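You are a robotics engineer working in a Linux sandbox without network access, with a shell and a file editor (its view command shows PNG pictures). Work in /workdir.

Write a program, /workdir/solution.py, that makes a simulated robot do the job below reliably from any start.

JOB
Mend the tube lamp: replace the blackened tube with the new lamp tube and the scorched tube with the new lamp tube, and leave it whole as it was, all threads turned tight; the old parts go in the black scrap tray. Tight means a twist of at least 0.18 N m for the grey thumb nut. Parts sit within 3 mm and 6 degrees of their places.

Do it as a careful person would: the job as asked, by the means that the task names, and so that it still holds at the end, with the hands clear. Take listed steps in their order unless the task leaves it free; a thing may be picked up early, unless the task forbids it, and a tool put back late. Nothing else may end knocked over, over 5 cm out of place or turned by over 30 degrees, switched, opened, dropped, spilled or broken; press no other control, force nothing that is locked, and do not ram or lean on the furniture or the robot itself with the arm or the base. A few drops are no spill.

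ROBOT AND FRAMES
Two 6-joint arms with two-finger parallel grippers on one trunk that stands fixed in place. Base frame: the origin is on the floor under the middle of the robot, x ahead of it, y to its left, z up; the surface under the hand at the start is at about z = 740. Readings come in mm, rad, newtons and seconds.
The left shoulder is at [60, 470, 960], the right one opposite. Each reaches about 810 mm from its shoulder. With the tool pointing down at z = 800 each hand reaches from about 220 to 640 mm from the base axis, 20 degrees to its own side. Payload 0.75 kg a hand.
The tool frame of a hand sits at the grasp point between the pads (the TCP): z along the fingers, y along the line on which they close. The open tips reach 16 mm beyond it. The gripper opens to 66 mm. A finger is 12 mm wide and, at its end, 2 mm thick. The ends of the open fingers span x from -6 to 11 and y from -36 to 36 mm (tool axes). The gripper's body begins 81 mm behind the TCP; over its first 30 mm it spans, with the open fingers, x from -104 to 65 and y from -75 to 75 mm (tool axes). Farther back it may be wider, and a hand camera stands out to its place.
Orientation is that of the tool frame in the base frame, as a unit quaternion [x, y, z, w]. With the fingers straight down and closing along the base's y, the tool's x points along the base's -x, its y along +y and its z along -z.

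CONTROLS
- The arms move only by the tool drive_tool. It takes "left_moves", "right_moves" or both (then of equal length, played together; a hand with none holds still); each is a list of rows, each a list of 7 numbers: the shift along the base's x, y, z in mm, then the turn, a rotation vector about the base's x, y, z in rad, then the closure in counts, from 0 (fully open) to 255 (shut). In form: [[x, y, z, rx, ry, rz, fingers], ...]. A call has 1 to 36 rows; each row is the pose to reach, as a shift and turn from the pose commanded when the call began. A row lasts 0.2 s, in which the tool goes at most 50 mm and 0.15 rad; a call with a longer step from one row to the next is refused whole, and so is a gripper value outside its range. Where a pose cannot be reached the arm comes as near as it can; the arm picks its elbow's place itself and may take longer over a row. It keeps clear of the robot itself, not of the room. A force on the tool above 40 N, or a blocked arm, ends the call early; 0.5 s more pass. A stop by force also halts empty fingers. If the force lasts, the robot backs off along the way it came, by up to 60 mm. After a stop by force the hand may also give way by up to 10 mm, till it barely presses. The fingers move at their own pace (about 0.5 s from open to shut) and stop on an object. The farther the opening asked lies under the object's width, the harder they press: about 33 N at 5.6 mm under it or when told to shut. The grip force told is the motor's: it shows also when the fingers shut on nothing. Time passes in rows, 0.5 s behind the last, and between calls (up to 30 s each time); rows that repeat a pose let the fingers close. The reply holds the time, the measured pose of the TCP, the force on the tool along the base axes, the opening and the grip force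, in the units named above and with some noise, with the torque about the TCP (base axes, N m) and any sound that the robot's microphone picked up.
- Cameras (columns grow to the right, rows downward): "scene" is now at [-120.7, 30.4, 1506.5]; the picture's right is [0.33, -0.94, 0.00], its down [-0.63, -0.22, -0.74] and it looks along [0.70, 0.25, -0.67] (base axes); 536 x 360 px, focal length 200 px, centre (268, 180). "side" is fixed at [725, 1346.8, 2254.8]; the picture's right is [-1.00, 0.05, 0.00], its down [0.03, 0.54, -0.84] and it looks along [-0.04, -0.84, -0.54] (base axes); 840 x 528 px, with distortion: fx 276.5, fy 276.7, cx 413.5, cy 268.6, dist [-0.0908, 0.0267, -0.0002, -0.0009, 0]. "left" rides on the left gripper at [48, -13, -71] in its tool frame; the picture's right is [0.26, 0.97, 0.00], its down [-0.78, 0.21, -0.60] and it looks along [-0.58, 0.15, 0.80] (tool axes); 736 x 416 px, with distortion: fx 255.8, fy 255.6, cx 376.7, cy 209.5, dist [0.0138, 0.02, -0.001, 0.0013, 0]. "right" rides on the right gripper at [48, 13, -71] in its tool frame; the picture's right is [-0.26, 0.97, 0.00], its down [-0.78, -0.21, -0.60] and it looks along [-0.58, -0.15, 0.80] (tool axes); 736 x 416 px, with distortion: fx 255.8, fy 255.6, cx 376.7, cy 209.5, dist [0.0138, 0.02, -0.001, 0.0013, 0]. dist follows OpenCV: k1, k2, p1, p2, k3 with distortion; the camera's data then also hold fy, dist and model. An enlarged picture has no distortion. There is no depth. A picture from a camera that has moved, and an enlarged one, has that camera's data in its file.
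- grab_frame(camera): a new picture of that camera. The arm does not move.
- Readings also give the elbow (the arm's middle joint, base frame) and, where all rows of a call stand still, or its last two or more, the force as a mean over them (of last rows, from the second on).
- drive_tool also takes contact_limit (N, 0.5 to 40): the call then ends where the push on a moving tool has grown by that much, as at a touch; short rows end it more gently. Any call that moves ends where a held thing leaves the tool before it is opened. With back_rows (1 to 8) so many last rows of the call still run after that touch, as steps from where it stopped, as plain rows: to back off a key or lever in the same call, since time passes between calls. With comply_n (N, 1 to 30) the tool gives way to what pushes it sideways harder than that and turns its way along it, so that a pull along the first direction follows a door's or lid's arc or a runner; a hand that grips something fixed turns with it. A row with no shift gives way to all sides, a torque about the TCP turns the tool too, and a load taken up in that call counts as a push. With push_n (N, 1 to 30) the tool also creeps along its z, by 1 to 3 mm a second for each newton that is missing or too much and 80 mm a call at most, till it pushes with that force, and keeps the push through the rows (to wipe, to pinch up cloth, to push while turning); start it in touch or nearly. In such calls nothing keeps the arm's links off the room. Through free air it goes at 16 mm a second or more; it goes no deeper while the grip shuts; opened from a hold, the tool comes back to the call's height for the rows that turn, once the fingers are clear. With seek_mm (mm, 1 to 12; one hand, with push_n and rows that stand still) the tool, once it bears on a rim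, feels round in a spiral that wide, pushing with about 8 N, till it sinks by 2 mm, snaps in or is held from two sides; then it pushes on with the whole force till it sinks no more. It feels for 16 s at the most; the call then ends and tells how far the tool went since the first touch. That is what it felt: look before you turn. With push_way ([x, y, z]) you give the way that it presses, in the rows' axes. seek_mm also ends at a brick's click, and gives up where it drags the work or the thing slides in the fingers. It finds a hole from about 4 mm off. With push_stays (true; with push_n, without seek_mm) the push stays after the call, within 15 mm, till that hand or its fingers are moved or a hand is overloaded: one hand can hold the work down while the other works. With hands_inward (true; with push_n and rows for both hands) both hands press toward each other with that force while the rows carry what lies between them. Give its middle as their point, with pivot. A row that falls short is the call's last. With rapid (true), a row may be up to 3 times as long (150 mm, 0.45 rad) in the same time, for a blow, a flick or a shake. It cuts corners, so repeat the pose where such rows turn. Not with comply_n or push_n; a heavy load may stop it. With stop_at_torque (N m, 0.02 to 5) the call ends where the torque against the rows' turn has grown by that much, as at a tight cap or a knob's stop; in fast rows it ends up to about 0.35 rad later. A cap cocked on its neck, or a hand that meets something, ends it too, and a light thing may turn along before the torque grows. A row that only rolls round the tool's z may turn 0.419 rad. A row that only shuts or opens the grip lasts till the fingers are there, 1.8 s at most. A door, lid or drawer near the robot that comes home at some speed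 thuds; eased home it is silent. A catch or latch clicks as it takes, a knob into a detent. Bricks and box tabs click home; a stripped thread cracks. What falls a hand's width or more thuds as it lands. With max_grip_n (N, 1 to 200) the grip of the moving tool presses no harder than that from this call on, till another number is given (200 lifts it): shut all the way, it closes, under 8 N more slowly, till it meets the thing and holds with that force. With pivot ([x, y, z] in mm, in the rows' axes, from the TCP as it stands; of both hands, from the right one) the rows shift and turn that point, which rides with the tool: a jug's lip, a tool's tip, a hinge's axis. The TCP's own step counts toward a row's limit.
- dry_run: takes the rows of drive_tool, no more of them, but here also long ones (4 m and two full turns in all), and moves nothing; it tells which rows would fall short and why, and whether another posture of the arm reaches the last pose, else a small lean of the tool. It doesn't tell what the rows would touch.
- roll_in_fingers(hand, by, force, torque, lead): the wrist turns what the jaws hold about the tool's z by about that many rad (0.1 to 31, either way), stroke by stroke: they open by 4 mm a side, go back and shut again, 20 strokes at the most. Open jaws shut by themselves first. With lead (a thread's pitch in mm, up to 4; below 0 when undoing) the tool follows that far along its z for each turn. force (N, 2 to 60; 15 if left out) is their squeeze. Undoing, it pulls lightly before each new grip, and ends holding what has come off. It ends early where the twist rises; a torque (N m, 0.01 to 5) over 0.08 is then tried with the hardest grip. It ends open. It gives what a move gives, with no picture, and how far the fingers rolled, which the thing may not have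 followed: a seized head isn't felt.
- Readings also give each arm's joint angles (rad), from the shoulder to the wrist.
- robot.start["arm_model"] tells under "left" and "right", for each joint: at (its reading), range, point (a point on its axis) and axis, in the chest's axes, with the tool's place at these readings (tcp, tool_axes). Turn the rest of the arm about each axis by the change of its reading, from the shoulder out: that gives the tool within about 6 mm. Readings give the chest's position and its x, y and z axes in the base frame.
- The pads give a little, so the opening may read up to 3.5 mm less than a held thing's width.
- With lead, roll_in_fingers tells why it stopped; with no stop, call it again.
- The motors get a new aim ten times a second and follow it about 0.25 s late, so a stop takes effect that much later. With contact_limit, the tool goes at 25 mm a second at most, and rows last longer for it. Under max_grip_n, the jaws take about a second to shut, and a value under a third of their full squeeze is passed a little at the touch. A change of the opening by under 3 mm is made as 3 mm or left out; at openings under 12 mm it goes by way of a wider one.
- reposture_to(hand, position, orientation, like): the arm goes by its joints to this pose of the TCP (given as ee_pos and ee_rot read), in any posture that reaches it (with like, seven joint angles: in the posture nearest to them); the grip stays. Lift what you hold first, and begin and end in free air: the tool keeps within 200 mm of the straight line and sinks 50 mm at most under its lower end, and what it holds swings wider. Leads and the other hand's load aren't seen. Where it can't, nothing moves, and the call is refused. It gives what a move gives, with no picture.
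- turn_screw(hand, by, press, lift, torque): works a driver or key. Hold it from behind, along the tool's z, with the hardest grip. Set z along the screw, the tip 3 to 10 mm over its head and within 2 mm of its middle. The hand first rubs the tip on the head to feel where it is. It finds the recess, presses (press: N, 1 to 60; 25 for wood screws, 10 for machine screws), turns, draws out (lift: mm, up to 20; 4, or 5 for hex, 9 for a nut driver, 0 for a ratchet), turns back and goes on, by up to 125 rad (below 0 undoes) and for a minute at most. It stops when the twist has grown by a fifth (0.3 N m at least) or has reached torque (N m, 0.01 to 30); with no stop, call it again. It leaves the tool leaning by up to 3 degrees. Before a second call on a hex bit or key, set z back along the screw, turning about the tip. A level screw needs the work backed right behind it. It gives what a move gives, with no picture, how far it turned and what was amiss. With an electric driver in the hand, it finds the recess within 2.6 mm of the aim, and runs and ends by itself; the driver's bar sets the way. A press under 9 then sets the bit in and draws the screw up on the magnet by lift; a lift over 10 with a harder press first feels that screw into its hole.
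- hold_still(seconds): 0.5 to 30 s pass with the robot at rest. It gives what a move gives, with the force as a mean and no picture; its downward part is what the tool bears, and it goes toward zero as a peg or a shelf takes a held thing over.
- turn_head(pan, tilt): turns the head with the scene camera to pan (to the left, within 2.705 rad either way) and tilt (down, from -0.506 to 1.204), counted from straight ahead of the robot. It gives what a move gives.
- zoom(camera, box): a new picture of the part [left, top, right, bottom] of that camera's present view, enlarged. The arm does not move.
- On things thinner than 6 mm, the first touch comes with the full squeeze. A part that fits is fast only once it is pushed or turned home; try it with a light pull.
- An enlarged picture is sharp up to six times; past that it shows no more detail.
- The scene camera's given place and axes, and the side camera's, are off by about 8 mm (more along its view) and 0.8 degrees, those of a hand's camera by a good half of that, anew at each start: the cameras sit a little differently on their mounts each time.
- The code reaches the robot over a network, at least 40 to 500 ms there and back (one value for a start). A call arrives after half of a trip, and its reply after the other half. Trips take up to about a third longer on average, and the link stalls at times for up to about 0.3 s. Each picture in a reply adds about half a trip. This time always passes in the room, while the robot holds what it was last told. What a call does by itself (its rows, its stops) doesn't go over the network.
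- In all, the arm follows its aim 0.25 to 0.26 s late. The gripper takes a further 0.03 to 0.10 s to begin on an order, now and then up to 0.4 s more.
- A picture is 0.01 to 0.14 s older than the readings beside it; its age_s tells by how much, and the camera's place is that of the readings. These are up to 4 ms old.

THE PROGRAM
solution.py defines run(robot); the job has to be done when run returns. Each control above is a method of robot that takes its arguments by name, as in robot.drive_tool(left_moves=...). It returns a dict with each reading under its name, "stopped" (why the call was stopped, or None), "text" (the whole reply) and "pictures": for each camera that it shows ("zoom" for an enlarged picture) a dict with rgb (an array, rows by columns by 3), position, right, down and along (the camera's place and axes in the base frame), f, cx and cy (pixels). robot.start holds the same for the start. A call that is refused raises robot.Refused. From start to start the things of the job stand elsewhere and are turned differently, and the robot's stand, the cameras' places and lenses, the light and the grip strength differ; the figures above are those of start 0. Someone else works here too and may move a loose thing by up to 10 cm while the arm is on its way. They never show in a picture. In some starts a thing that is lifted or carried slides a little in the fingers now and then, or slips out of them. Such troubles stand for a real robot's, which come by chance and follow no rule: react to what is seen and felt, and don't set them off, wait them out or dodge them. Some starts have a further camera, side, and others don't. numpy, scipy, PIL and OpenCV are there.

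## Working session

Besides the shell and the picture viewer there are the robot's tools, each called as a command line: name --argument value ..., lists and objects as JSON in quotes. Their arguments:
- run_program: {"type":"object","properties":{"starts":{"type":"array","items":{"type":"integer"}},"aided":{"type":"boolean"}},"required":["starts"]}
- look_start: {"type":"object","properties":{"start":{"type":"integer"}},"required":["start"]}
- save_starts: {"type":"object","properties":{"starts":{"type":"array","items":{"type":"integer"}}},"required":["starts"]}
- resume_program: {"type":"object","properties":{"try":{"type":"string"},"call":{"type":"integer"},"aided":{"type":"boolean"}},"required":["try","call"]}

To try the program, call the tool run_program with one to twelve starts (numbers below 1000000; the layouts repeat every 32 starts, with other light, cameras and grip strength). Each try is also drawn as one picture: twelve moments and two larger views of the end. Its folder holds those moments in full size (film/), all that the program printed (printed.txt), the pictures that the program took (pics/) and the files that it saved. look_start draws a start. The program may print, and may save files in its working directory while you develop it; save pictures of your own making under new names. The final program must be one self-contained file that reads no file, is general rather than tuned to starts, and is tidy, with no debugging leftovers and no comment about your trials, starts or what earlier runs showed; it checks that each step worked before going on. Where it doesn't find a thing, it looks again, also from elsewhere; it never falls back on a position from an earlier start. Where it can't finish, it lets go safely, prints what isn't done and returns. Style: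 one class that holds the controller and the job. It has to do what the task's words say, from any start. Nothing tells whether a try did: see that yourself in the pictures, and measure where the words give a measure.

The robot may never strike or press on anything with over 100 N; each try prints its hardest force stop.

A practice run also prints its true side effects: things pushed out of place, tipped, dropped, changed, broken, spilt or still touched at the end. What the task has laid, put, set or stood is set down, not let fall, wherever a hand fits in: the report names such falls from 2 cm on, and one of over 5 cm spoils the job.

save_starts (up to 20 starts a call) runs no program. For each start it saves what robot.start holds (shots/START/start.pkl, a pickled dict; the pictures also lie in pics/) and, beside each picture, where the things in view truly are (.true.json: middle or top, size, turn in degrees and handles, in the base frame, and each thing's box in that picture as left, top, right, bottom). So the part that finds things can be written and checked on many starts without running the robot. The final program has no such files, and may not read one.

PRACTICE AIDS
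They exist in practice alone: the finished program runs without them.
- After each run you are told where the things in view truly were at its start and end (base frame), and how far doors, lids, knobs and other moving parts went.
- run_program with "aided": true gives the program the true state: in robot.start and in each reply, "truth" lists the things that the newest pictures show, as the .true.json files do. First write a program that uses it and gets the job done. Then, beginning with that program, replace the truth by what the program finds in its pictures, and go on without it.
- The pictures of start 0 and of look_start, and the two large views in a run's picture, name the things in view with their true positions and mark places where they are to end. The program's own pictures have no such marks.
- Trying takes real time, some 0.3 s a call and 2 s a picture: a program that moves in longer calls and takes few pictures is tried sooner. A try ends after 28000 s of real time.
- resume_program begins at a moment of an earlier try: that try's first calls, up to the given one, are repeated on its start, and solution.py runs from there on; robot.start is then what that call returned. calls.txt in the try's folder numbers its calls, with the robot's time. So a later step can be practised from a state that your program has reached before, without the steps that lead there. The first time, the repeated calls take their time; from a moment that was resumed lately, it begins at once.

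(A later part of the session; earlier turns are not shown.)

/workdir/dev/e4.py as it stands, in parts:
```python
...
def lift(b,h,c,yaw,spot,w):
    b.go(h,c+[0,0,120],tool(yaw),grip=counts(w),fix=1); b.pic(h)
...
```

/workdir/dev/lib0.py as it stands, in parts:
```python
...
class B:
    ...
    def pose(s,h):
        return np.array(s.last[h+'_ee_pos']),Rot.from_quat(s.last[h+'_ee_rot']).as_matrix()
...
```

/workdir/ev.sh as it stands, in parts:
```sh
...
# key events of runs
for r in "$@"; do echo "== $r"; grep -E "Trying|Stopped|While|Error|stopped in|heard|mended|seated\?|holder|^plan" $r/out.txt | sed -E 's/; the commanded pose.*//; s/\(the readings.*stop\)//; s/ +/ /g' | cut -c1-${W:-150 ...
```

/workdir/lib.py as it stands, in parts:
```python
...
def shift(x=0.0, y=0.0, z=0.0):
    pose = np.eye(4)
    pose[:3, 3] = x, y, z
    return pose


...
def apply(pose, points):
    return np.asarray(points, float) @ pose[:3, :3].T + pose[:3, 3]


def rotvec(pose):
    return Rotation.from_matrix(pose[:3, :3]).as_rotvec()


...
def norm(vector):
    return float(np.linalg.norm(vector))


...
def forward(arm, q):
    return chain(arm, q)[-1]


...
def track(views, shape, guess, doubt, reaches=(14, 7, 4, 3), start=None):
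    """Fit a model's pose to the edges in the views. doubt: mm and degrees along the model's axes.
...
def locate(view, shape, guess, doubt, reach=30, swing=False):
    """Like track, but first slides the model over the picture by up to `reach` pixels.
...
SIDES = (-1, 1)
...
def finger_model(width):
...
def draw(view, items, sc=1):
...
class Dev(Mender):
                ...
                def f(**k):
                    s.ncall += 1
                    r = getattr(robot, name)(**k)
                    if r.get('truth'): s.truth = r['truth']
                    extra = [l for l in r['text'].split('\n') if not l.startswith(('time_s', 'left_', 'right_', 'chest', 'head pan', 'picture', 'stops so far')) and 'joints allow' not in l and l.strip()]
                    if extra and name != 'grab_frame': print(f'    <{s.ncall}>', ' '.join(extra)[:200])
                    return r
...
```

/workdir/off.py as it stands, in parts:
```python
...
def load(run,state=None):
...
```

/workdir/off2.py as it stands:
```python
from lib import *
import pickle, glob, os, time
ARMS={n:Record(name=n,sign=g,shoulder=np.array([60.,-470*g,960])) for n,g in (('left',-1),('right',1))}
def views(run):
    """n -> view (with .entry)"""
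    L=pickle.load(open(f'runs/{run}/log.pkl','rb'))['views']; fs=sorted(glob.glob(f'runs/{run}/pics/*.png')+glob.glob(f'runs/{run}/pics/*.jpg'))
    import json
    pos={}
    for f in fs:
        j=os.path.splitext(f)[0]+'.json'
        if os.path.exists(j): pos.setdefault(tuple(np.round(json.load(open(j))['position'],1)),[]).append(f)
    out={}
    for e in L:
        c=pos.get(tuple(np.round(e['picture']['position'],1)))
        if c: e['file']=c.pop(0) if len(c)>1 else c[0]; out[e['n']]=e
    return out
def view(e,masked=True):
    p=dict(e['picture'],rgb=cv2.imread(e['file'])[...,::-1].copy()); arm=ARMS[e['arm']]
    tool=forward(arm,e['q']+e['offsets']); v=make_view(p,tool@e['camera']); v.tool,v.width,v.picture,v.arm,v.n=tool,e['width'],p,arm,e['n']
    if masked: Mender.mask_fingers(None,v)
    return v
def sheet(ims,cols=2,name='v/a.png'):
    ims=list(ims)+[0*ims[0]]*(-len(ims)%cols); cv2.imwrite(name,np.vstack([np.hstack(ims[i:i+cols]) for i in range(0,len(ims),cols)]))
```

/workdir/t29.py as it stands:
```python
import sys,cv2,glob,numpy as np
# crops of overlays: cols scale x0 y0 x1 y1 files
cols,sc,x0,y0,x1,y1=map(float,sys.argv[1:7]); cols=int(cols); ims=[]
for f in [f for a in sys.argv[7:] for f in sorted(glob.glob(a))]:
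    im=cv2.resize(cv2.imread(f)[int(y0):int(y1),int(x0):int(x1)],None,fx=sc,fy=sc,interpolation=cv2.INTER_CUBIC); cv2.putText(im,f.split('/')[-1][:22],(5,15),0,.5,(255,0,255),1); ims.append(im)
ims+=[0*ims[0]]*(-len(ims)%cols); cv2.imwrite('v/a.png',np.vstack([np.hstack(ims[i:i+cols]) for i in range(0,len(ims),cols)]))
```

```bash
cd /workdir && cat > t34.py <<'E'
from off2 import *
V=views('037_start93'); es=[e for n,e in sorted(V.items()) if e['arm']=='left' and e['lamp'] is None]; vs=[view(e,False) for e in es]
shape=finger_model(vs[0].width)
for v,e in zip(vs,es): v.pose=e['camera']
starts=[locate(v,shape,np.eye(4),(4,4,4,.6,.6,.6),25).pose for v in vs[:3]]
old=max([track(vs,shape,s,(4,4,4,.5,.5,.5),(6,4,3)) for s in starts],key=lambda f:f.score)
new=track(vs,shape,np.eye(4),(5,5,5,.5,.5,.5),(8,5,3),old.pose@shift(0,2,0))
ims=[draw(vs[4],[(shape,f.pose)],2)[240:760,360:1160] for f in (old,new)]; sheet(ims,2)
for n in (67,102,162):
    w=view(V[n],False); w.pose=es[0]['camera']
    print(n,w.width,[round(track([w],finger_model(w.width),f.pose,(.2,.2,.2,.05,.05,.05),(3,)).score) for f in (old,new)])
print(old.share,new.share,np.degrees(rotvec(old.pose)),np.degrees(rotvec(new.pose)))
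E
./py t34.py
```

```text
67 40.0 [34, 73]
102 44.1 [51, 73]
162 24.5 [-25, 53]
0.9669429608542903 0.9945219280380182 [-0.7  0.4 -1.8] [-0.1  0.4 -0.2]
```

View /workdir/v/a.png

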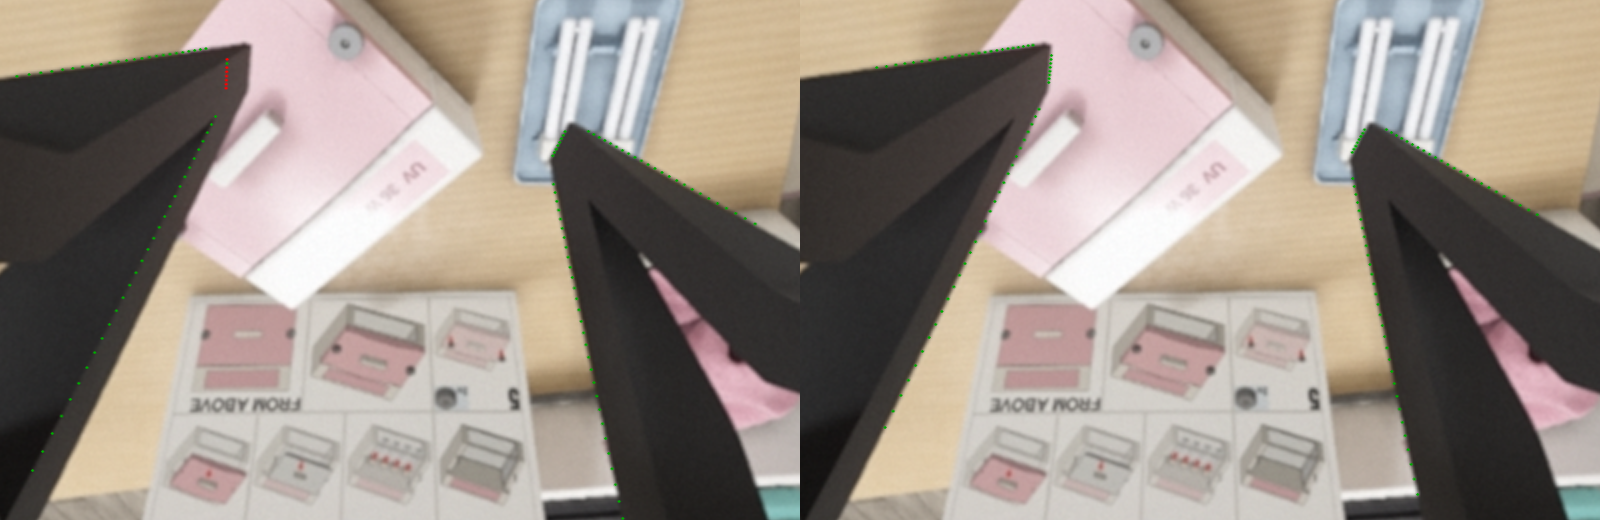

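```bash
cd /workdir && grep -h "pulled: gap" runs/03[47]_start*/out.txt | grep -v -E "^$" | awk '{printf "%s/%s/%s ", $5,$7,$11}' | fold -w 200; echo; r=runs/037_start99; awk '/CHECKPOINT hood/,/Traceback/' $r/out.txt | grep -v -E " gap$|loose" | sed -E 's/ share ([0-9.]+) sup [0-9]+ sc [0-9]+ cov [0-9.]+ sp [0-9.]+/ \1/; s/ t=[0-9]+//; s/ Tz.*//' | cut -c1-110 | head -64
```

```text
-0.2/5.9/1.6 0.3/5.6/1.7 8.2/0.2/1.4 -0.5/6.2/0.2 -0.7/7.3/0.2 7.6/0.2/0.2 -0.4/6.8/1.5 -1.0/7.0/1.7 7.8/0.2/1.6 -0.0/6.1/0.6 0.5/5.0/0.6 8.0/0.4/0.6 -0.4/6.4/0.9 -0.6/6.7/0.9 7.5/0.2/1.0 0.7/5.3/1.5 
-0.0/4.7/1.5 8.3/-0.1/1.5 0.9/7.0/0.4 -0.3/3.9/0.6 -0.6/6.5/1.6 -0.5/5.6/1.4 7.8/0.3/1.4 -0.3/4.6/0.2 -1.6/7.3/0.2 7.7/-0.7/0.3 0.4/2.1/0.7 0.4/3.9/0.6 7.2/0.3/0.7 0.1/3.4/0.5 0.3/4.2/0.5 9.5/-1.4/0.5
 0.1/4.7/1.7 0.2/6.4/1.7 8.2/0.4/1.6 0.8/8.2/1.2 0.6/6.3/1.1 11.1/-2.4/1.1 -0.8/6.6/1.1 -0.2/6.6/1.1 9.5/-0.2/1.2 0.0/4.2/1.5 0.5/4.1/1.5 8.2/-0.0/1.6 0.6/6.8/1.0 2.0/7.1/1.0 10.1/-0.3/1.1 -0.4/5.9/0.
5 -0.2/8.3/0.5 7.4/0.6/0.3 -0.5/8.2/1.6 0.0/6.6/1.7 7.5/-0.0/1.4 0.1/4.8/0.6 0.9/5.8/0.6 7.8/0.6/0.6 -1.7/8.9/0.9 0.5/6.0/0.5 0.4/5.0/1.2 0.2/6.1/1.0 8.3/0.1/1.4 0.5/6.8/1.7 1.1/5.4/1.8 8.0/0.5/1.6 0.
5/6.4/1.4 -0.3/5.8/1.6 7.8/-0.2/1.4 -1.4/8.1/0.2 -1.0/6.6/0.2 8.0/-0.7/0.2 11.6/-1.5/1.2 13.2/-2.3/1.2 10.7/-0.8/1.2 -1.1/5.7/1.0 -0.6/5.8/0.4 -1.7/4.5/0.7 -2.4/6.6/0.7 7.4/0.8/0.7 -0.2/4.2/0.5 -0.6/3
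.4/0.5 7.9/-0.4/0.5 0.1/7.0/1.7 0.1/6.6/1.6 7.8/0.7/1.7 -0.4/5.8/0.2 -0.7/2.0/0.2 8.2/-1.0/0.2 -1.6/6.8/1.0 0.7/4.4/1.1 -0.6/5.1/0.3 -1.4/6.5/0.3 7.1/-0.3/0.3 -0.3/5.7/1.8 -1.9/5.8/1.8 4.2/3.5/1.9 0.6
/6.7/1.2 0.8/6.8/1.2 8.1/0.5/1.1 -0.8/7.6/0.2 -1.0/7.8/0.2 11.9/-2.7/0.2 0.2/6.4/0.8 0.4/7.1/1.4 -0.6/8.9/0.9 -0.4/5.3/1.0 8.8/-0.3/1.1 0.3/3.7/0.7 0.3/6.0/1.5 8.1/0.2/0.7 
CHECKPOINT hood 546 1080.4
  [549] l fix nut 1.00 moved [ 0.   0.  -0.7] [0. 0. 0.]
  [551] l fix nut 0.67 moved [-0.6 -0.3  2.3] [-0.   0.1  0. ]
  [553] l fix nut 0.88 moved [-1.9 -0.6  1.5] [ 0.  -0.1 -0. ]
[555] l closed in p=[-0.6 -0.7  0.3] F=[ 8.6 -4.4 -3.5]
[556] l grasped nut p=[ 3.2  0.4 18.7] F=[ 7.9 -4.6 -0.5]
  [558] l held nut 0.87 moved [ 0.4 -0.   0.1] [0. 0. 0.]
  [560] l fix lamp 0.99 moved [-1.3 -2.9 -2.1] [ 0.3  0.2 -0.1]
  [562] l held nut 0.87 moved [-0.   0.1  0.2] [ 0.1 -0.  -0. ]
  [563] l fix lamp 0.99 moved [ 0.2 -0.5  0. ] [ 0.1  0.  -0.1]
[567] l over stud p=[  0.2   0.5 -14.7] F=[-5.7  5.3 -0.5]
[568] l on stud p=[ 2.9 -0.7 -9.3] F=[1.1 0.1 8.7]
[570] l over stud p=[  0.8  -0.8 -14.5] F=[ 8.7 -7.6 -2. ]
[571] l on stud p=[  2.6  -1.3 -14.1] F=[-1.2 -0.2 13.5]
[574] l over stud p=[  0.4  -1.4 -14.3] F=[ 7.2 -7.2 -1.1]
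[575] l on stud p=[  1.8  -2.  -13.9] F=[ 0.4 -1.  16.2]
[578] l over stud p=[ -1.3   0.5 -14.2] F=[ 8.8 -7.1 -0.5]
[579] l on stud p=[  1.4  -0.2 -14.1] F=[ 0.7 -0.4 14.5]
[582] l over stud p=[  0.5   1.  -14.6] F=[-6.2  6.5 -0.9]
[583] l on stud p=[ 1.2  1.9 -9.1] F=[-1.3  0.2  7.4]
[586] l over stud p=[  0.9   0.9 -15.5] F=[ 3.3 -3.4 -2.5]
[587] l on stud p=[  2.6   1.3 -13.7] F=[ 0.8  0.  14.7]
[590] l over stud p=[  1.5   0.2 -14.4] F=[ 9.1 -7.7 -1.6]
[591] l on stud p=[  3.3  -0.5 -13.2] F=[ 1.3 -2.  13.4]
  [594] l held nut 0.97 moved [ 0.4  0.2 -1.3] [-0.   0.2  0. ]
  [595] l fix lamp 0.91 moved [ 3.1 -2.2 -0.3] [ 0.  -0.1  1.5]
[599] l over stud p=[  0.6   0.1 -14.3] F=[ 3.6 -4.3 -2.1]
[600] l on stud p=[  0.6  -0.7 -12.9] F=[ 0.3  0.1 16.4]
[603] l over stud p=[  0.9  -2.1 -14.3] F=[-6.8  4.1 -1.1]
[604] l on stud p=[  2.6  -2.7 -12.7] F=[-0.4 -0.3 15.4]
[607] l over stud p=[  0.1  -2.6 -15.3] F=[-4.5  4.   0.2]
[608] l on stud p=[  1.3  -2.7 -12.9] F=[ 0.5  0.4 15.4]
[611] l over stud p=[ -0.3  -1.1 -14.4] F=[ 0.3 -1.2  2.1]
[612] l on stud p=[  0.4  -1.4 -12.9] F=[-1.2  0.6 16.5]
[615] l over stud p=[ -2.2  -0.3 -14.3] F=[ 1.7 -1.2  2.5]
[616] l on stud p=[ -0.9  -0.4 -13. ] F=[-0.4  0.4 16.1]
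[619] l over stud p=[ -2.8   1.4 -14.7] F=[-5.1  4.3  0. ]
[620] l on stud p=[ -1.    0.9 -13. ] F=[-2.   0.4 16.3]
[622] l over stud p=[ -1.7   2.3 -14.6] F=[ 7.1 -6.8 -1. ]
[623] l on stud p=[ -0.8   2.5 -13.1] F=[-5.   3.4 12.5]
[626] l over stud p=[  0.3   2.  -14.7] F=[ 0.   0.4 -3.5]
[627] l on stud p=[  1.6   1.7 -12.8] F=[-0.8 -1.1 15.7]
[630] l over stud p=[  1.4   2.2 -16.1] F=[ 4.5 -4.5 -2.1]
[631] l on stud p=[  2.8   1.9 -12.9] F=[-0.8 -0.2 15.8]
[634] l over stud p=[  1.5   0.6 -14.3] F=[-0.9  0.8  1.5]
[635] l on stud p=[  2.5  -0.2 -12.7] F=[-0.4  0.1 14.2]
[638] l over stud p=[  1.5  -0.6 -15. ] F=[ 0.9 -2.3  2.4]
[639] l on stud p=[  2.9  -2.3 -12.8] F=[-1.1  0.1 14.6]
  [642] l held nut 1.00 moved [ 0.5  0.1 -0.6] [-0.  0.  0.]
  [643] l fix lamp 0.91 moved [ 0.  -0.6  0. ] [-0.   0.  -0.1]
[647] l over stud p=[  0.7   0.2 -15.9] F=[ 6.7 -6.7 -0.1]
[648] l on stud p=[  1.1  -0.8 -12.1] F=[ 1.8 -0.2 12.9]
[651] l over stud p=[  1.1  -0.8 -16.1] F=[ 3.  -2.3 -2.8]
[652] l on stud p=[  1.6  -1.4 -12.2] F=[-6.1  5.2 11.5]
[655] l over stud p=[  0.4  -1.5 -15. ] F=[ 0.1 -1.4 -3. ]
[656] l on stud p=[  0.8  -1.3 -11.9] F=[-3.5  2.7 12.9]
[659] l over stud p=[ -0.7  -0.1 -15.8] F=[-1.4  0.6  2.4]
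[660] l on stud p=[  0.2  -0.5 -12.1] F=[ 0.   0.3 13.7]
[663] l over stud p=[ -1.5   2.3 -14.7] F=[ 1.1 -0.8  0.6]
[664] l on stud p=[  0.1   1.9 -12.1] F=[-0.8  0.4 15.1]
[667] l over stud p=[  2.1   1.2 -14.3] F=[ 7.6 -6.1 -1.7]
[668] l on stud p=[  2.4   0.7 -11.9] F=[-0.9  0.7 12.9]
[670] l over stud p=[  1.    0.1 -14.5] F=[-6.8  6.7 -0.9]
[671] l on stud p=[  2.2  -0.2 -11.8] F=[-2.3  1.7 11.8]
```

```bash
cd /workdir && r=runs/037_start99; ./py t29.py 3 2 250 90 490 290 $r/d0549* $r/d0553* $r/d0562* $r/d0563* $r/d0594* $r/d0642*; for s in 70 84 92 97; do echo == $s; grep -E "on stud|started|Trying|done up|tighten" runs/037_start$s/out.txt | sed -E 's/ t=[0-9]+//; s/ Tz.*//; s/ idle.*//; s/(done up.*) p=.*/\1/; s/F=\[.* ([-0-9.]+) *\]/F\1/; s/^\[[0-9]+\] //; s/ +/ /g' | awk '/tighten/{t=$0;next} {if(t)printf "%s | ",t; t=""; printf "%s | ",$0} END{print t}' | sed 's/on stud p=//g; s/done up //g; s/twist //g' | fold -w 220; done
```

```text
== 70
l [ 1. -0.1 -10. ] F11.3 | l [ 1.8 -1.8 -10. ] F13.8 | l [ 0.4 -0.7 -9.9] F13.6 | l [ 1.4 -0.4 -10. ] F12.7 | l [ -0.1 0.6 -10.1] F13.7 | l [ 1.7 0.8 -9.9] F13. | l [ 3.4 -0.7 -5. ] F2.6 | l started p=[ 2.7 0.3 -4. ] F-4
.1 | l 4.57 0.07 | l 3.64 0.09 | l 2.72 0.08 | l 1.79 0.09 | l 0.86 0.22 | l tighten -25.1 0.03 | l -0.07 0.18 | l tighten 7.6 0.31 | r [ 1.3 -0.2 -11.9] F11.1 | r [ 3.5 1.8 -11.6] F13.9 | r [ 2.5 -1.6 -11.7] F14.7 | r [
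 1.6 -3. -11.8] F10.4 | r [ 0.8 -0.5 -11.7] F11.2 | r [ -0. -0.2 -11.7] F13.2 | r [ 0.4 1. -11.6] F14. | r [ 2. -0.6 -12. ] F13. | r [ 2.6 -0.3 -12. ] F11.4 | r [ 3.9 -0. -7.1] F4.8 | r started p=[ 3.3 0.3 -6. ] F-2.9 | 
r 4.57 0.07 | r 3.64 0.06 | r 2.72 0.09 | r 1.79 0.06 | r 0.86 0.06 | r tighten 6.6 0.29
== 84
l [-0.1 0.8 -5.2] F3.3 | l started p=[ 0.3 -0.1 -4.1] F-1.1 | l [-0.9 -0.3 -5.5] F4. | l started p=[ 0.7 1.3 -4.8] F-0.6 | l [ 0. 0.3 -5.9] F4.2 | l started p=[ 0.8 0. -4.3] F-2.3 | Trying again: the nut doesn't take the
 thread | l [ 0.1 -0.4 -5.6] F2.3 | l started p=[ 0.3 0.7 -2.2] F-6.3 | l 4.57 -0.02 | l 3.64 0.08 | l 2.72 0.11 | l 1.79 0.02 | l 0.86 0.02 | l -0.07 0.17 | l tighten -18.3 0.31 | l [ 2. 0.7 -7.8] F8.3 | l started p=[ 1
.5 0.3 -6.4] F1.1 | l 4.57 0.12 | l tighten -26.4 0.02 | l 3.64 0.05 | l 2.72 0.09 | l tighten 7.6 0.31
== 92
l [ 0.7 0.9 -4.1] F2.7 | l started p=[ 0.3 0.9 -3.5] F-1.4 | l 4.57 0.06 | l 3.64 0.08 | l 2.72 0.03 | l 1.79 -0.00 | l 0.86 0.11 | l -0.07 0.15 | l tighten 7.6 0.30 | l [ 2.7 0.1 -12.1] F14.5 | l [ 2. -1.7 -12. ] F15.6 
| l [ 1.2 -1.4 -11.9] F16.6 | l [ -0.6 0.4 -11.7] F15. | l [ 1.4 1. -11.8] F14.8 | l [ 1.9 0.4 -11.7] F13.4 | l [ 2.6 -2.6 -11.8] F16. | l [ 2.1 -0.3 -11.2] F13.4 | l [ 2.3 -3.8 -11.5] F14.9 | l [ 1.6 -3.8 -11.4] F12. | 
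l [ 0.3 -1.9 -11.2] F14.5 | l [ 0.1 -0.6 -11.4] F13.4 | l [ 1.2 1.3 -11.3] F11.4 | l [ 1.1 1.9 -11.3] F13.2 | l [ 3.2 1.9 -11.3] F9.1 | l [ 3.5 0.9 -11.2] F14. | l [ 4.2 -0.3 -7.4] F2.5 | l started p=[ 2.1 1.1 -5.6] F-3.
2 | l 4.57 0.05 | l 3.64 0.10 | l 2.72 0.00 | l 1.79 0.05 | l 0.86 0.04 | l tighten 7.1 0.29
== 97
Trying again: the scrap tray is not to be seen | l [ 0.9 -1.2 -12.4] F16.8 | l [ 2.3 -1.4 -11.9] F18.1 | l [ 2.1 -1.8 -12. ] F16.6 | l [ -0.9 -0. -11.9] F15.5 | l [ 0.4 0.2 -11.5] F17.6 | l [ 2.9 0.4 -11.5] F16.8 | l [ 3
.3 -1. -11.3] F15.7 | l [ 2.2 -0.3 -12.2] F15.8 | l [ 3. -1.8 -12.3] F15.1 | l [ 2. -3.4 -12.1] F15.6 | l [ 0.3 -2.6 -12. ] F16. | l [ -0.2 -1.8 -12.1] F16.6 | l [ -1.1 1.3 -11.9] F14.9 | l [ 0.9 2.4 -11.9] F15.2 | l [ 1
.4 2.2 -12. ] F14.9 | l [ 2.7 0.9 -11.9] F16.9 | l [ 4.1 -0.4 -6.8] F4.8 | l started p=[ 4. -0.1 -5.8] F-1.6 | l 4.57 0.07 | l 3.64 0.02 | l 2.72 0.02 | l 1.79 0.07 | l 0.86 0.04 | l -0.07 0.14 | l tighten 7.6 0.29 | l [
 1.9 0.1 -12.3] F14. | l [ 1.6 -1.6 -12. ] F13.9 | l [ 0.1 -1.5 -12. ] F12.6 | l [ 0.3 0.5 -11.8] F14.2 | l [ 0.8 0.7 -12.1] F0.4 | l [ 2.6 0.3 -11.9] F14.9 | l [ 2.3 -0.9 -11.9] F13.7 | l [ 0.9 -0.1 -11.6] F13.8 | l [ 2
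.1 -2. -11.8] F13.7 | l [ -0.4 -3.2 -11.8] F10.5 | l [ -0.9 -1. -11.7] F13.3 | l [ -1.8 -0.8 -11.7] F13. | l [ -0.4 1.4 -11.7] F12.1 | l [ 0.4 1. -11.4] F13. | l [ 2.7 2.5 -11.8] F15. | l [ 3.6 1.3 -6.5] F8. | l started 
p=[ 2.5 1.4 -5.6] F-2.8 | l 4.57 0.01 | l 3.64 0.08 | l 2.72 -0.01 | l 1.79 0.08 | l 0.86 0.01 | l tighten 8.1 0.28
```

View /workdir/v/a.png

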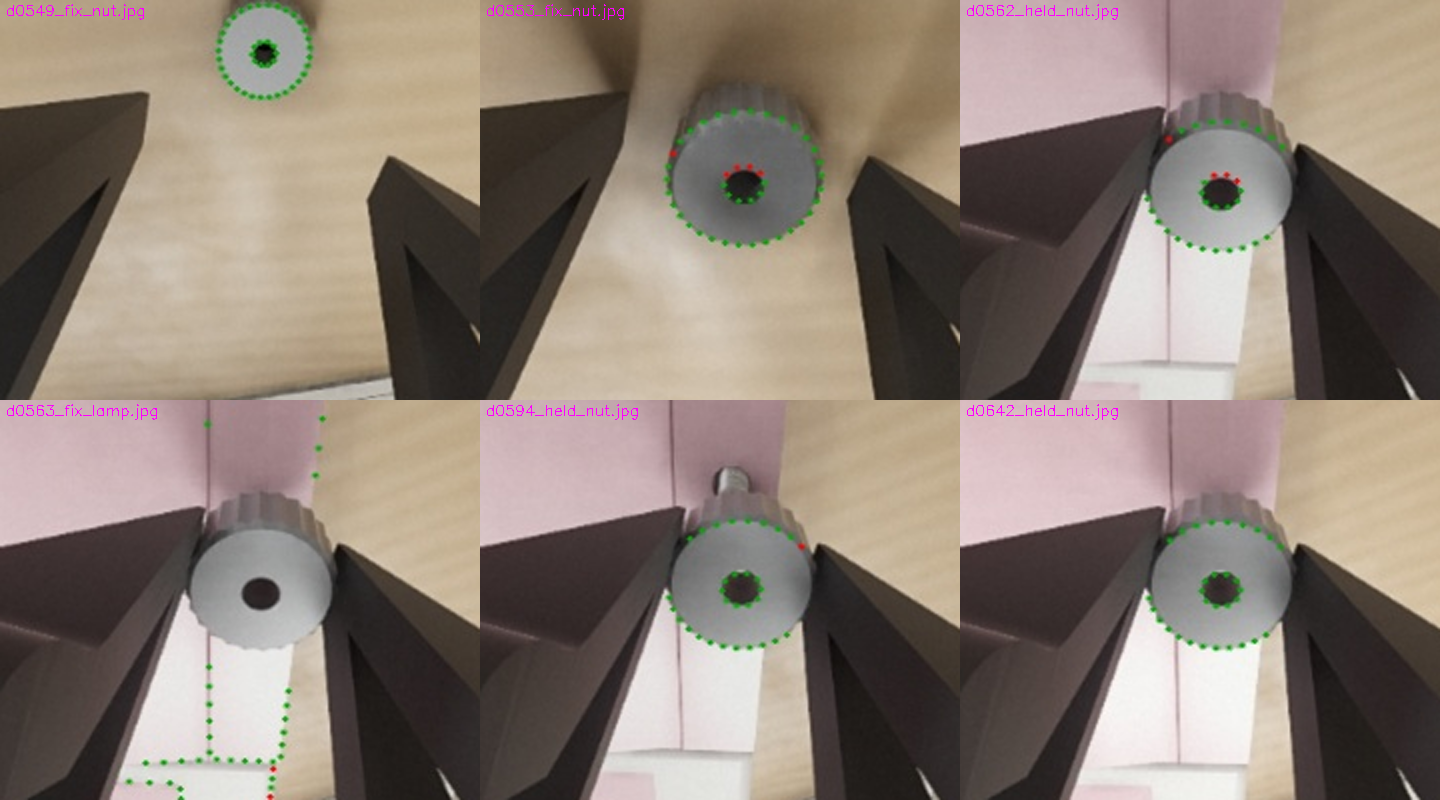

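```bash
cd /workdir
cat > t35.py <<'E'
from off2 import *
import glob
R=[]
for run in sorted(glob.glob('runs/03[47]_*')):
    if not os.path.exists(run+'/log.pkl'): continue
    V=[e for e in pickle.load(open(run+'/log.pkl','rb'))['views'] if e['items'] and e['items'][0][0]=='fix lamp']; out=[]
    for a,b in zip(V,V[1:]):
        if a['arm']==b['arm'] and abs(a['q'][5]-b['q'][5])>2.3 and b['n']-a['n']<7 and a['width']>40:
            arm=ARMS[a['arm']]; Ts=[forward(arm,e['q']+e['offsets']) for e in (a,b)]; Ls=[T@e['camera']@e['items'][0][1] for T,e in zip(Ts,(a,b))]
            s=min(SIDES,key=lambda s:norm(apply(Ls[0],[s*122,0,108])-Ts[0][:3,3])); d=apply(Ls[1],[s*122,0,108])-apply(Ls[0],[s*122,0,108])
            x=np.linalg.lstsq((Ts[1]-Ts[0])[:2,:2],d[:2],rcond=None)[0]; out.append(f"{a['arm'][0]}{x}"); R.append([*x,d[2]])
    print(run[5:],*out[:6])
R=np.array(R); print(np.median(R,0),R.std(0),len(R))
E
./py t35.py | sed -E 's/ +/ /g'; grep -h -E "sits" runs/037_start{70,84,92,97,99}/out.txt | grep -v -E "share|TRUTH" | cut -c1-100; grep -E "TRUTH sits|seat " runs/037_start84/out.txt | cut -c1-140
```

```text
034_start66 l[1.2 0.5] l[0.8 0.4]
034_start70 l[1.3 0.1] r[ 1.4 -0.2]
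034_start73 l[1.4 0.2] r[1.4 0.2] l[ 1.4 -0.1] r[1.3 0.2]
034_start82
034_start84 l[1. 0.2] l[1. 0.2]
034_start87 l[1.5 0.2] r[ 1.3 -0.1]
034_start92 l[1.1 0.3] r[ 1.4 -0.2] r[ 1.7 -0.5]
034_start93
037_start120 l[ 1.4 -0.1] r[ 1.1 -0.1]
037_start66 l[1.2 0.2] l[0.9 0.3] r[ 0.5 -0. ] r[0.8 0.1] r[0.9 0. ] r[0.8 0.2]
037_start70 l[1.2 0.3] r[1.4 0.3] r[ 0.3 -0.9] l[0.6 0.4] l[0.9 0.4] r[ 1.5 -0.2]
037_start82 l[1.3 0.3] r[ 1.3 -0.1] r[3.3 2.2] r[ 1.1 -0.5] r[ 1.3 -0.1]
037_start84 l[0.8 0.2] l[0.8 0.5] r[0.6 0.5] l[0.5 1. ] l[0.8 0.8] l[0.7 1. ]
037_start87 l[1.6 0.1] r[ 1.5 -0.2]
037_start92 l[1.2 0.2] l[1.1 0.1] l[1.3 0.1] l[1.3 0.2]
037_start93 l[-0.8 3. ] l[-0.8 3.4] l[-0.7 3. ] l[-0.6 2.8] l[-0.8 2.9]
037_start97 l[0.7 0.1] l[ 1.4 -0. ] l[1.1 0.2] l[1.1 0.4]
037_start99 l[1.7 0.2] r[ 1.3 -0.2]
[ 1.1 0.2 -0.1] [0.7 0.9 0.9] 57
   sits [-0.6 -0.2  1.9] [0.8 0.2 0.2] [0.2 0.1 0.3] 0.9339290728515823 72.49552080670856 0.97944431
   sits [-0.5 -0.3  0.8] [2.  0.5 0.8] [0.6 0.1 0.3] 0.968944099378882 39.0 0.9661220704954563
   sits [3.4 2.  2.6] [0.7 0.2 0.2] [0.3 0.1 0.3] 0.9591726061822703 82.22675531593904 0.81239419311
   sits [-3.3  0.1  2.6] [2.  0.6 0.8] [0.2 0.1 0.3] 0.9465648854961832 31.0 0.9761439317966298
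   sits [-1.1 -0.1 -1.5] [0.7 0.3 0.2] [0.3 0.1 0.3] 0.9451142958328173 131.58212951454533 0.9489276
   sits [-0.1  0.2  0.1] [1.6 1.1 0.8] [0.7 0.1 0.2] 1.0 48.99178273320656 0.9069688275149617
   sits [-1.  -0.2 -1.5] [0.8 0.3 0.2] [0.3 0.1 0.3] 0.9667636122061452 112.836394139941 0.930456640
   sits [ 2.8 -1.1  0.5] [1.5 1.1 0.8] [0.6 0.1 0.3] 0.9673199774654518 56.422250017918444 0.8956625
   sits [0.3 1.2 1.5] [0.8 0.3 0.2] [0.3 0.1 0.3] 0.9793254828445911 112.97125142666275 0.9825754520
   sits [-0.5  1.1  0.5] [1.4 1.  0.8] [0.6 0.1 0.3] 0.9077916680209774 51.68628642143074 0.90673759
[483] l seat [ 1.7  5.9 10.4] t=995 p=[ -2.9   6.  116. ] F=[-0.4  2.  23.7] Tz=-0.06 w=7.8 f=33.2
[493] l seat [0.8 2.3 9.4] t=1007 p=[ -3.5   2.1 114.3] F=[-1.6  4.6 26. ] Tz=0.01 w=8.0 f=33.2
[503] l seat [-1.6  0.3  3.6] t=1019 p=[ -5.3   0.  106.9] F=[-3.2  6.4 20.7] Tz=-0.04 w=7.3 f=32.7
[513] l seat [-0.8  0.1  4.8] t=1031 p=[ -4.2  -0.1 106.8] F=[-4.7  1.4 22. ] Tz=0.1 w=7.2 f=33.3
[523] l seat [ 0.6 -0.1  7.7] t=1043 p=[ -2.7  -0.2 109.6] F=[-7.5  4.4 25.9] Tz=0.08 w=7.2 f=33.0
[533] l seat [-0.7  0.3  3.8] t=1056 p=[ -3.9   0.3 106.8] F=[-3.6  3.7 19.3] Tz=0.03 w=7.2 f=33.0
[543] l seat [0.8 0.2 0.5] t=1068 p=[ -2.3   0.3 103.6] F=[-1.3 -1.5 10.3] Tz=0.04 w=7.2 f=33.0
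   TRUTH sits ([368.0, 167.0, 799.0], -89.0) [([4.0, -31.0, 20.0], -89.0, 5)]
[578] l seat [-3.2 -0.9 -0.3] t=1139 p=[ -8.3  -1.  135.5] F=[-3.2  6.7 12.3] Tz=-0.1 w=17.4 f=32.9
   TRUTH sits ([368.0, 167.0, 799.0], -89.0) [([4.0, -31.0, 20.0], -89.0, 3)]
```

```bash
cd /workdir; ls; wc -l src/*.py dev/*.py | tail -30; cat mk.sh; cat dev/all.py; cat src/a_geo.py
```

```text
__pycache__
benches.pkl
dev
ev.sh
fakes.pkl
fit.py
geo.py
kin.py
kin_data.pkl
lay.py
lib.py
maps.pkl
mdl.py
mk.sh
off.py
off2.py
old
pics
py
rep.py
runs
s73_314.pkl
sh.py
sheet.py
shots
solution.py
src
src_ctx5
src_ctx6
start0
summ.py
t1.py
t10.py
t11.py
t12.py
t13.py
t14.py
t15.py
t16.py
t17.py
t18.py
t19.py
t2.py
t20.py
t21.py
t22.py
t23.py
t24.py
t25.py
t26.py
t27.py
t28.py
t29.py
t3.py
t30.py
t31.py
t32.py
t33.py
t34.py
t35.py
t4.py
t5.py
t6.py
t7.py
t8.py
t9.py
trk.py
truth.py
v
wood.pkl
   268 src/b_vision.py
   170 src/c_models.py
   339 src/d_ctl.py
   205 src/e_find.py
   137 src/f_plan.py
   576 src/g_job.py
     2 dev/all.py
    72 dev/devlib.py
    15 dev/e1.py
    19 dev/e2.py
    23 dev/e3.py
    41 dev/e4.py
    36 dev/e5.py
    36 dev/e6.py
    30 dev/e7.py
    16 dev/kin_part.py
    61 dev/lib0.py
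    19 dev/x1.py
    38 dev/x10.py
    13 dev/x2.py
    30 dev/x3.py
    16 dev/x4.py
    14 dev/x5.py
    17 dev/x50.py
    30 dev/x51.py
    19 dev/x6.py
     7 dev/x7.py
     2 dev/x8.py
    26 dev/x9.py
  2510 total
#!/bin/bash
# usage: mk.sh dev/xN.py [state.pkl] -> solution.py with dev tail
cat src/[a-y]_*.py dev/devlib.py > lib.py; cp lib.py solution.py
if [ -n "$2" ]; then python3 -c "
import base64,zlib,sys; print('STATE=%r'%base64.b64encode(zlib.compress(open('$2','rb').read())))" >> solution.py; fi
cat $1 >> solution.py; python3 -m py_compile solution.py
def run(robot):
    develop(robot, lambda m: m.mend())
"""Mend the tube lamp. Lengths are in mm, angles in rad unless a name says degrees."""
from functools import partial
from itertools import product
from types import SimpleNamespace as Record

import cv2
import numpy as np
from scipy.optimize import least_squares
from scipy.spatial import KDTree
from scipy.spatial.transform import Rotation

X, Y, Z = np.eye(3)
TABLE = 740.0


# ---------------------------------------------------------------- geometry

def shift(x=0.0, y=0.0, z=0.0):
    pose = np.eye(4)
    pose[:3, 3] = x, y, z
    return pose


def rotation(vector):
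    pose = np.eye(4)
    pose[:3, :3] = cv2.Rodrigues(np.array(vector, float))[0]
    return pose


def turn(axis, degrees):
    return rotation(axis * np.radians(degrees))


def about(point, pose):
    """The motion `pose`, made about a point."""
    return shift(*point) @ pose @ shift(*-np.asarray(point, float))


def inverse(pose):
    result = np.eye(4)
    result[:3, :3] = pose[:3, :3].T
    result[:3, 3] = -pose[:3, :3].T @ pose[:3, 3]
    return result


def apply(pose, points):
    return np.asarray(points, float) @ pose[:3, :3].T + pose[:3, 3]


def rotvec(pose):
    return Rotation.from_matrix(pose[:3, :3]).as_rotvec()


def difference(goal, pose):
    """Shift and turn, in the common frame, that lead from pose to goal."""
    return np.r_[goal[:3, 3] - pose[:3, 3], rotvec(goal @ inverse(pose))]


def norm(vector):
    return float(np.linalg.norm(vector))


def unit(vectors):
    return vectors / (np.linalg.norm(vectors, axis=-1, keepdims=True) + 1e-12)


def wrap(degrees):
    return (degrees + 180) % 360 - 180


def yaw_of(pose):
    return np.degrees(np.arctan2(pose[1, 0], pose[0, 0]))


def on_table(x, y, yaw):
    return shift(x, y, TABLE) @ turn(Z, yaw)


def levelled(pose):
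    return shift(*pose[:3, 3]) @ turn(Z, yaw_of(pose))


def hand(point, heading, lean=0.0):
    """Tool pose, fingers down; the camera looks, and the fingers lean, toward the heading."""
    return shift(*point) @ turn(Z, heading) @ turn(Y, 180 - lean)


def pinch(point, heading, lean=0.0):
    """Tool pose with the pads' middle over a point and the lowest fingertip at its height."""
    pose = hand([0, 0, 0], heading, lean)
    pad, low = apply(pose, [3, 0, 9]), apply(pose, [[0, 0, 16], [9.6, 0, 16]])[:, 2].min()
    return shift(*(np.asarray(point) - [pad[0], pad[1], low])) @ pose


def lattice(low, high, pitch):
    """Points that fill a box."""
    ticks = (np.linspace(a, b, int((b - a) / pitch) + 2) for a, b in zip(low, high))
    return np.stack(np.meshgrid(*ticks), -1).reshape(-1, len(low))


def ease(count):
    return (1 - np.cos(np.pi * np.arange(1, count + 1) / count)) / 2


# ---------------------------------------------------------------- the arms

UPPER, OFFSET, FOREARM, WRIST, REACH = 300.0, 59.7, 300.0, 199.7, 603.0
JOINTS = [0, 1, 3, 4, 5, 6]
STIFFNESS = np.array([62.0, 300, 300, 60, 160, 9])
JOINT_LOW = np.array([-2.6, -1.4, 0.40, -1.9, 0.25, -2.97])
JOINT_HIGH = np.array([2.6, 1.17, 2.90, 1.9, 2.13, 2.97])
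HAND_BOXES = (((-29, -45, -70), (27, 45, -35)), ((-30, -78, -97), (30, 78, -70)), ((30, -36, -100), (65, 36, -62)),
              ((-104, -35, -140), (-30, 35, -85)), ((-36, -42, -240), (36, 42, -97)))
HAND_POINTS = np.concatenate([lattice(*box, 22) for box in HAND_BOXES])


def chain(arm, q):
    """The frames of the six joints and of the tool."""
    frames = [shift(*arm.shoulder) @ rotation(arm.sign * q[0] * Z)]
    for step, axis, angle in ((shift(), Y, q[1]), (shift(OFFSET, 0, UPPER), Y, q[2]),
                              (shift(z=FOREARM), arm.sign * Z, q[3]), (shift(), Y, q[4]),
                              (shift(), arm.sign * Z, q[5]), (shift(z=WRIST), Z, 0.0)):
        frames.append(frames[-1] @ step @ rotation(axis * angle))
    return frames


def forward(arm, q):
    return chain(arm, q)[-1]


def jacobian(arm, q):
    frames = chain(arm, q)
    roll = arm.sign * Z
    axes = [f[:3, :3] @ a for f, a in zip(frames, (roll, Y, Y, roll, Y, roll))]
    return np.array([np.r_[np.cross(a, frames[-1][:3, 3] - f[:3, 3]), a]
                     for f, a in zip(frames, axes)]).T


def solve(arm, pose):
    """Joint angles for a tool pose, or for a stack of poses; one too far away gives a straight elbow."""
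    wrist = pose[..., :3, 3] - WRIST * pose[..., :3, 2] - arm.shoulder
    azimuth = np.arctan2(wrist[..., 1], wrist[..., 0])
    upper, kink = np.hypot(OFFSET, UPPER), np.arctan2(OFFSET, UPPER)
    elbow = np.arccos(np.clip(((wrist ** 2).sum(-1) - upper ** 2 - FOREARM ** 2) / (2 * upper * FOREARM), -1, 1))
    lift = (np.arctan2(np.hypot(wrist[..., 0], wrist[..., 1]), wrist[..., 2])
            - np.arctan2(FOREARM * np.sin(elbow), upper + FOREARM * np.cos(elbow)))
    forearm = Rotation.from_euler("ZY", np.stack([azimuth, lift + elbow], -1)).as_matrix()
    m = np.moveaxis(forearm.swapaxes(-1, -2) @ pose[..., :3, :3], (-2, -1), (0, 1))
    return np.stack([arm.sign * azimuth, lift - kink, elbow + kink, arm.sign * np.arctan2(m[1, 2], m[0, 2]),
                     np.arccos(np.clip(m[2, 2], -1, 1)), arm.sign * np.arctan2(m[2, 1], -m[2, 0])], -1)


def gravity(q):
    """Levers of the arm's own weight at each joint, in m."""
    fore = np.sin(q[1] + q[2])
    grip = fore * np.cos(q[4]) + np.cos(q[1] + q[2]) * np.sin(q[4]) * np.cos(q[3])
    elbow = 0.3 * fore + 0.07 * grip
    return np.array([0, 0.3 * np.sin(q[1]) + 0.06 * np.cos(q[1]) + elbow * 0.7, elbow,
                     0.3 * fore * np.sin(q[4]) * np.sin(q[3]), 0.3 * grip, 0])


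def hand_points(poses):
    poses = np.array(poses)
    return HAND_POINTS @ poses[:, :3, :3].swapaxes(1, 2) + poses[:, None, :3, 3]


def hand_gaps(poses, others):
    """How far a hand at each of a stack of poses stays from one at any of the other poses, up to 60 mm."""
    distances, _ = KDTree(hand_points(others).reshape(-1, 3)).query(hand_points(poses), distance_upper_bound=60)
    return np.minimum(distances.min(1), 60)


def facing(arm, poses):
    """The poses' places, turned about the vertical so that their x points away from the arm's shoulder."""
    outward = unit((poses[..., :3, 3] - arm.shoulder) * [1, 1, 0])
    result = poses.copy()
    result[..., :3, :3] = np.stack([outward, np.cross(Z, outward), 0 * outward + Z], -1)
    return result


def waist_lever(arm, poses):
    """The lever that a push along a pose's y has about the arm's first joint, which is the softest."""
    return abs(np.cross(poses[..., :3, 3] - arm.shoulder, poses[..., :3, 1])[..., 2])


def within_reach(arm, pose):
    """The pose, drawn in level toward the shoulder as far as the arm's length demands."""
    wrist = apply(pose, -WRIST * Z) - arm.shoulder
    excess = norm(wrist[:2]) - np.sqrt(max((REACH - 4) ** 2 - wrist[2] ** 2, 0))
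    return shift(*-max(excess, 0) * unit(wrist[:2])) @ pose


# ---------------------------------------------------------------- the map of the table

MAP_LOW, MAP_HIGH, MAP_CELL = np.array([150.0, -750.0]), np.array([900.0, 950.0]), 5.0
MAP_POINTS = np.dstack([*np.meshgrid(*(np.arange(a, b, MAP_CELL) for a, b in zip(MAP_LOW, MAP_HIGH))),
                        np.full(((MAP_HIGH - MAP_LOW) / MAP_CELL).astype(int)[::-1], TABLE)])



def corners(low, high):
    return np.array([[x, y, z] for x in (low[0], high[0]) for y in (low[1], high[1]) for z in (low[2], high[2])], float)


def footprint(pose, box, grow=0.0):
    cells = (apply(pose, corners(*np.array(box) + [[-grow], [grow]]))[:, :2] - MAP_LOW) / MAP_CELL
    covered = np.zeros(MAP_POINTS.shape[:2], np.uint8)
    return cv2.fillConvexPoly(covered, cv2.convexHull(cells.round().astype(np.int32)), 1) > 0


def depths(region):
    """How far each cell lies inside a region of the map; below zero outside it."""
    inside = np.pad(region, 1).astype(np.uint8)
    distance = cv2.distanceTransform(inside, cv2.DIST_L2, 5) - cv2.distanceTransform(1 - inside, cv2.DIST_L2, 5)
    return distance[1:-1, 1:-1] * MAP_CELL


def map_values(field, points):
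    cells = np.clip(((points[..., :2] - MAP_LOW) / MAP_CELL).round().astype(int), 0, np.array(field.shape[::-1]) - 1)
    return field[cells[..., 1], cells[..., 0]]


def least(field, poses, box):
    """The least value of a map under a box, for each of a stack of poses."""
    points = lattice(box[0][:2], box[1][:2], 30) @ poses[:, :2, :2].swapaxes(1, 2) + poses[:, None, :2, 3]
    return map_values(field, points).min(1)


def arrange(points, yaws):
    """A stack of level poses: each of the points with each of the yaws."""
    poses = np.repeat([turn(Z, yaw) for yaw in yaws], len(points), 0)
    poses[:, :3, 3] = np.tile(points, (len(yaws), 1))
    return poses
```

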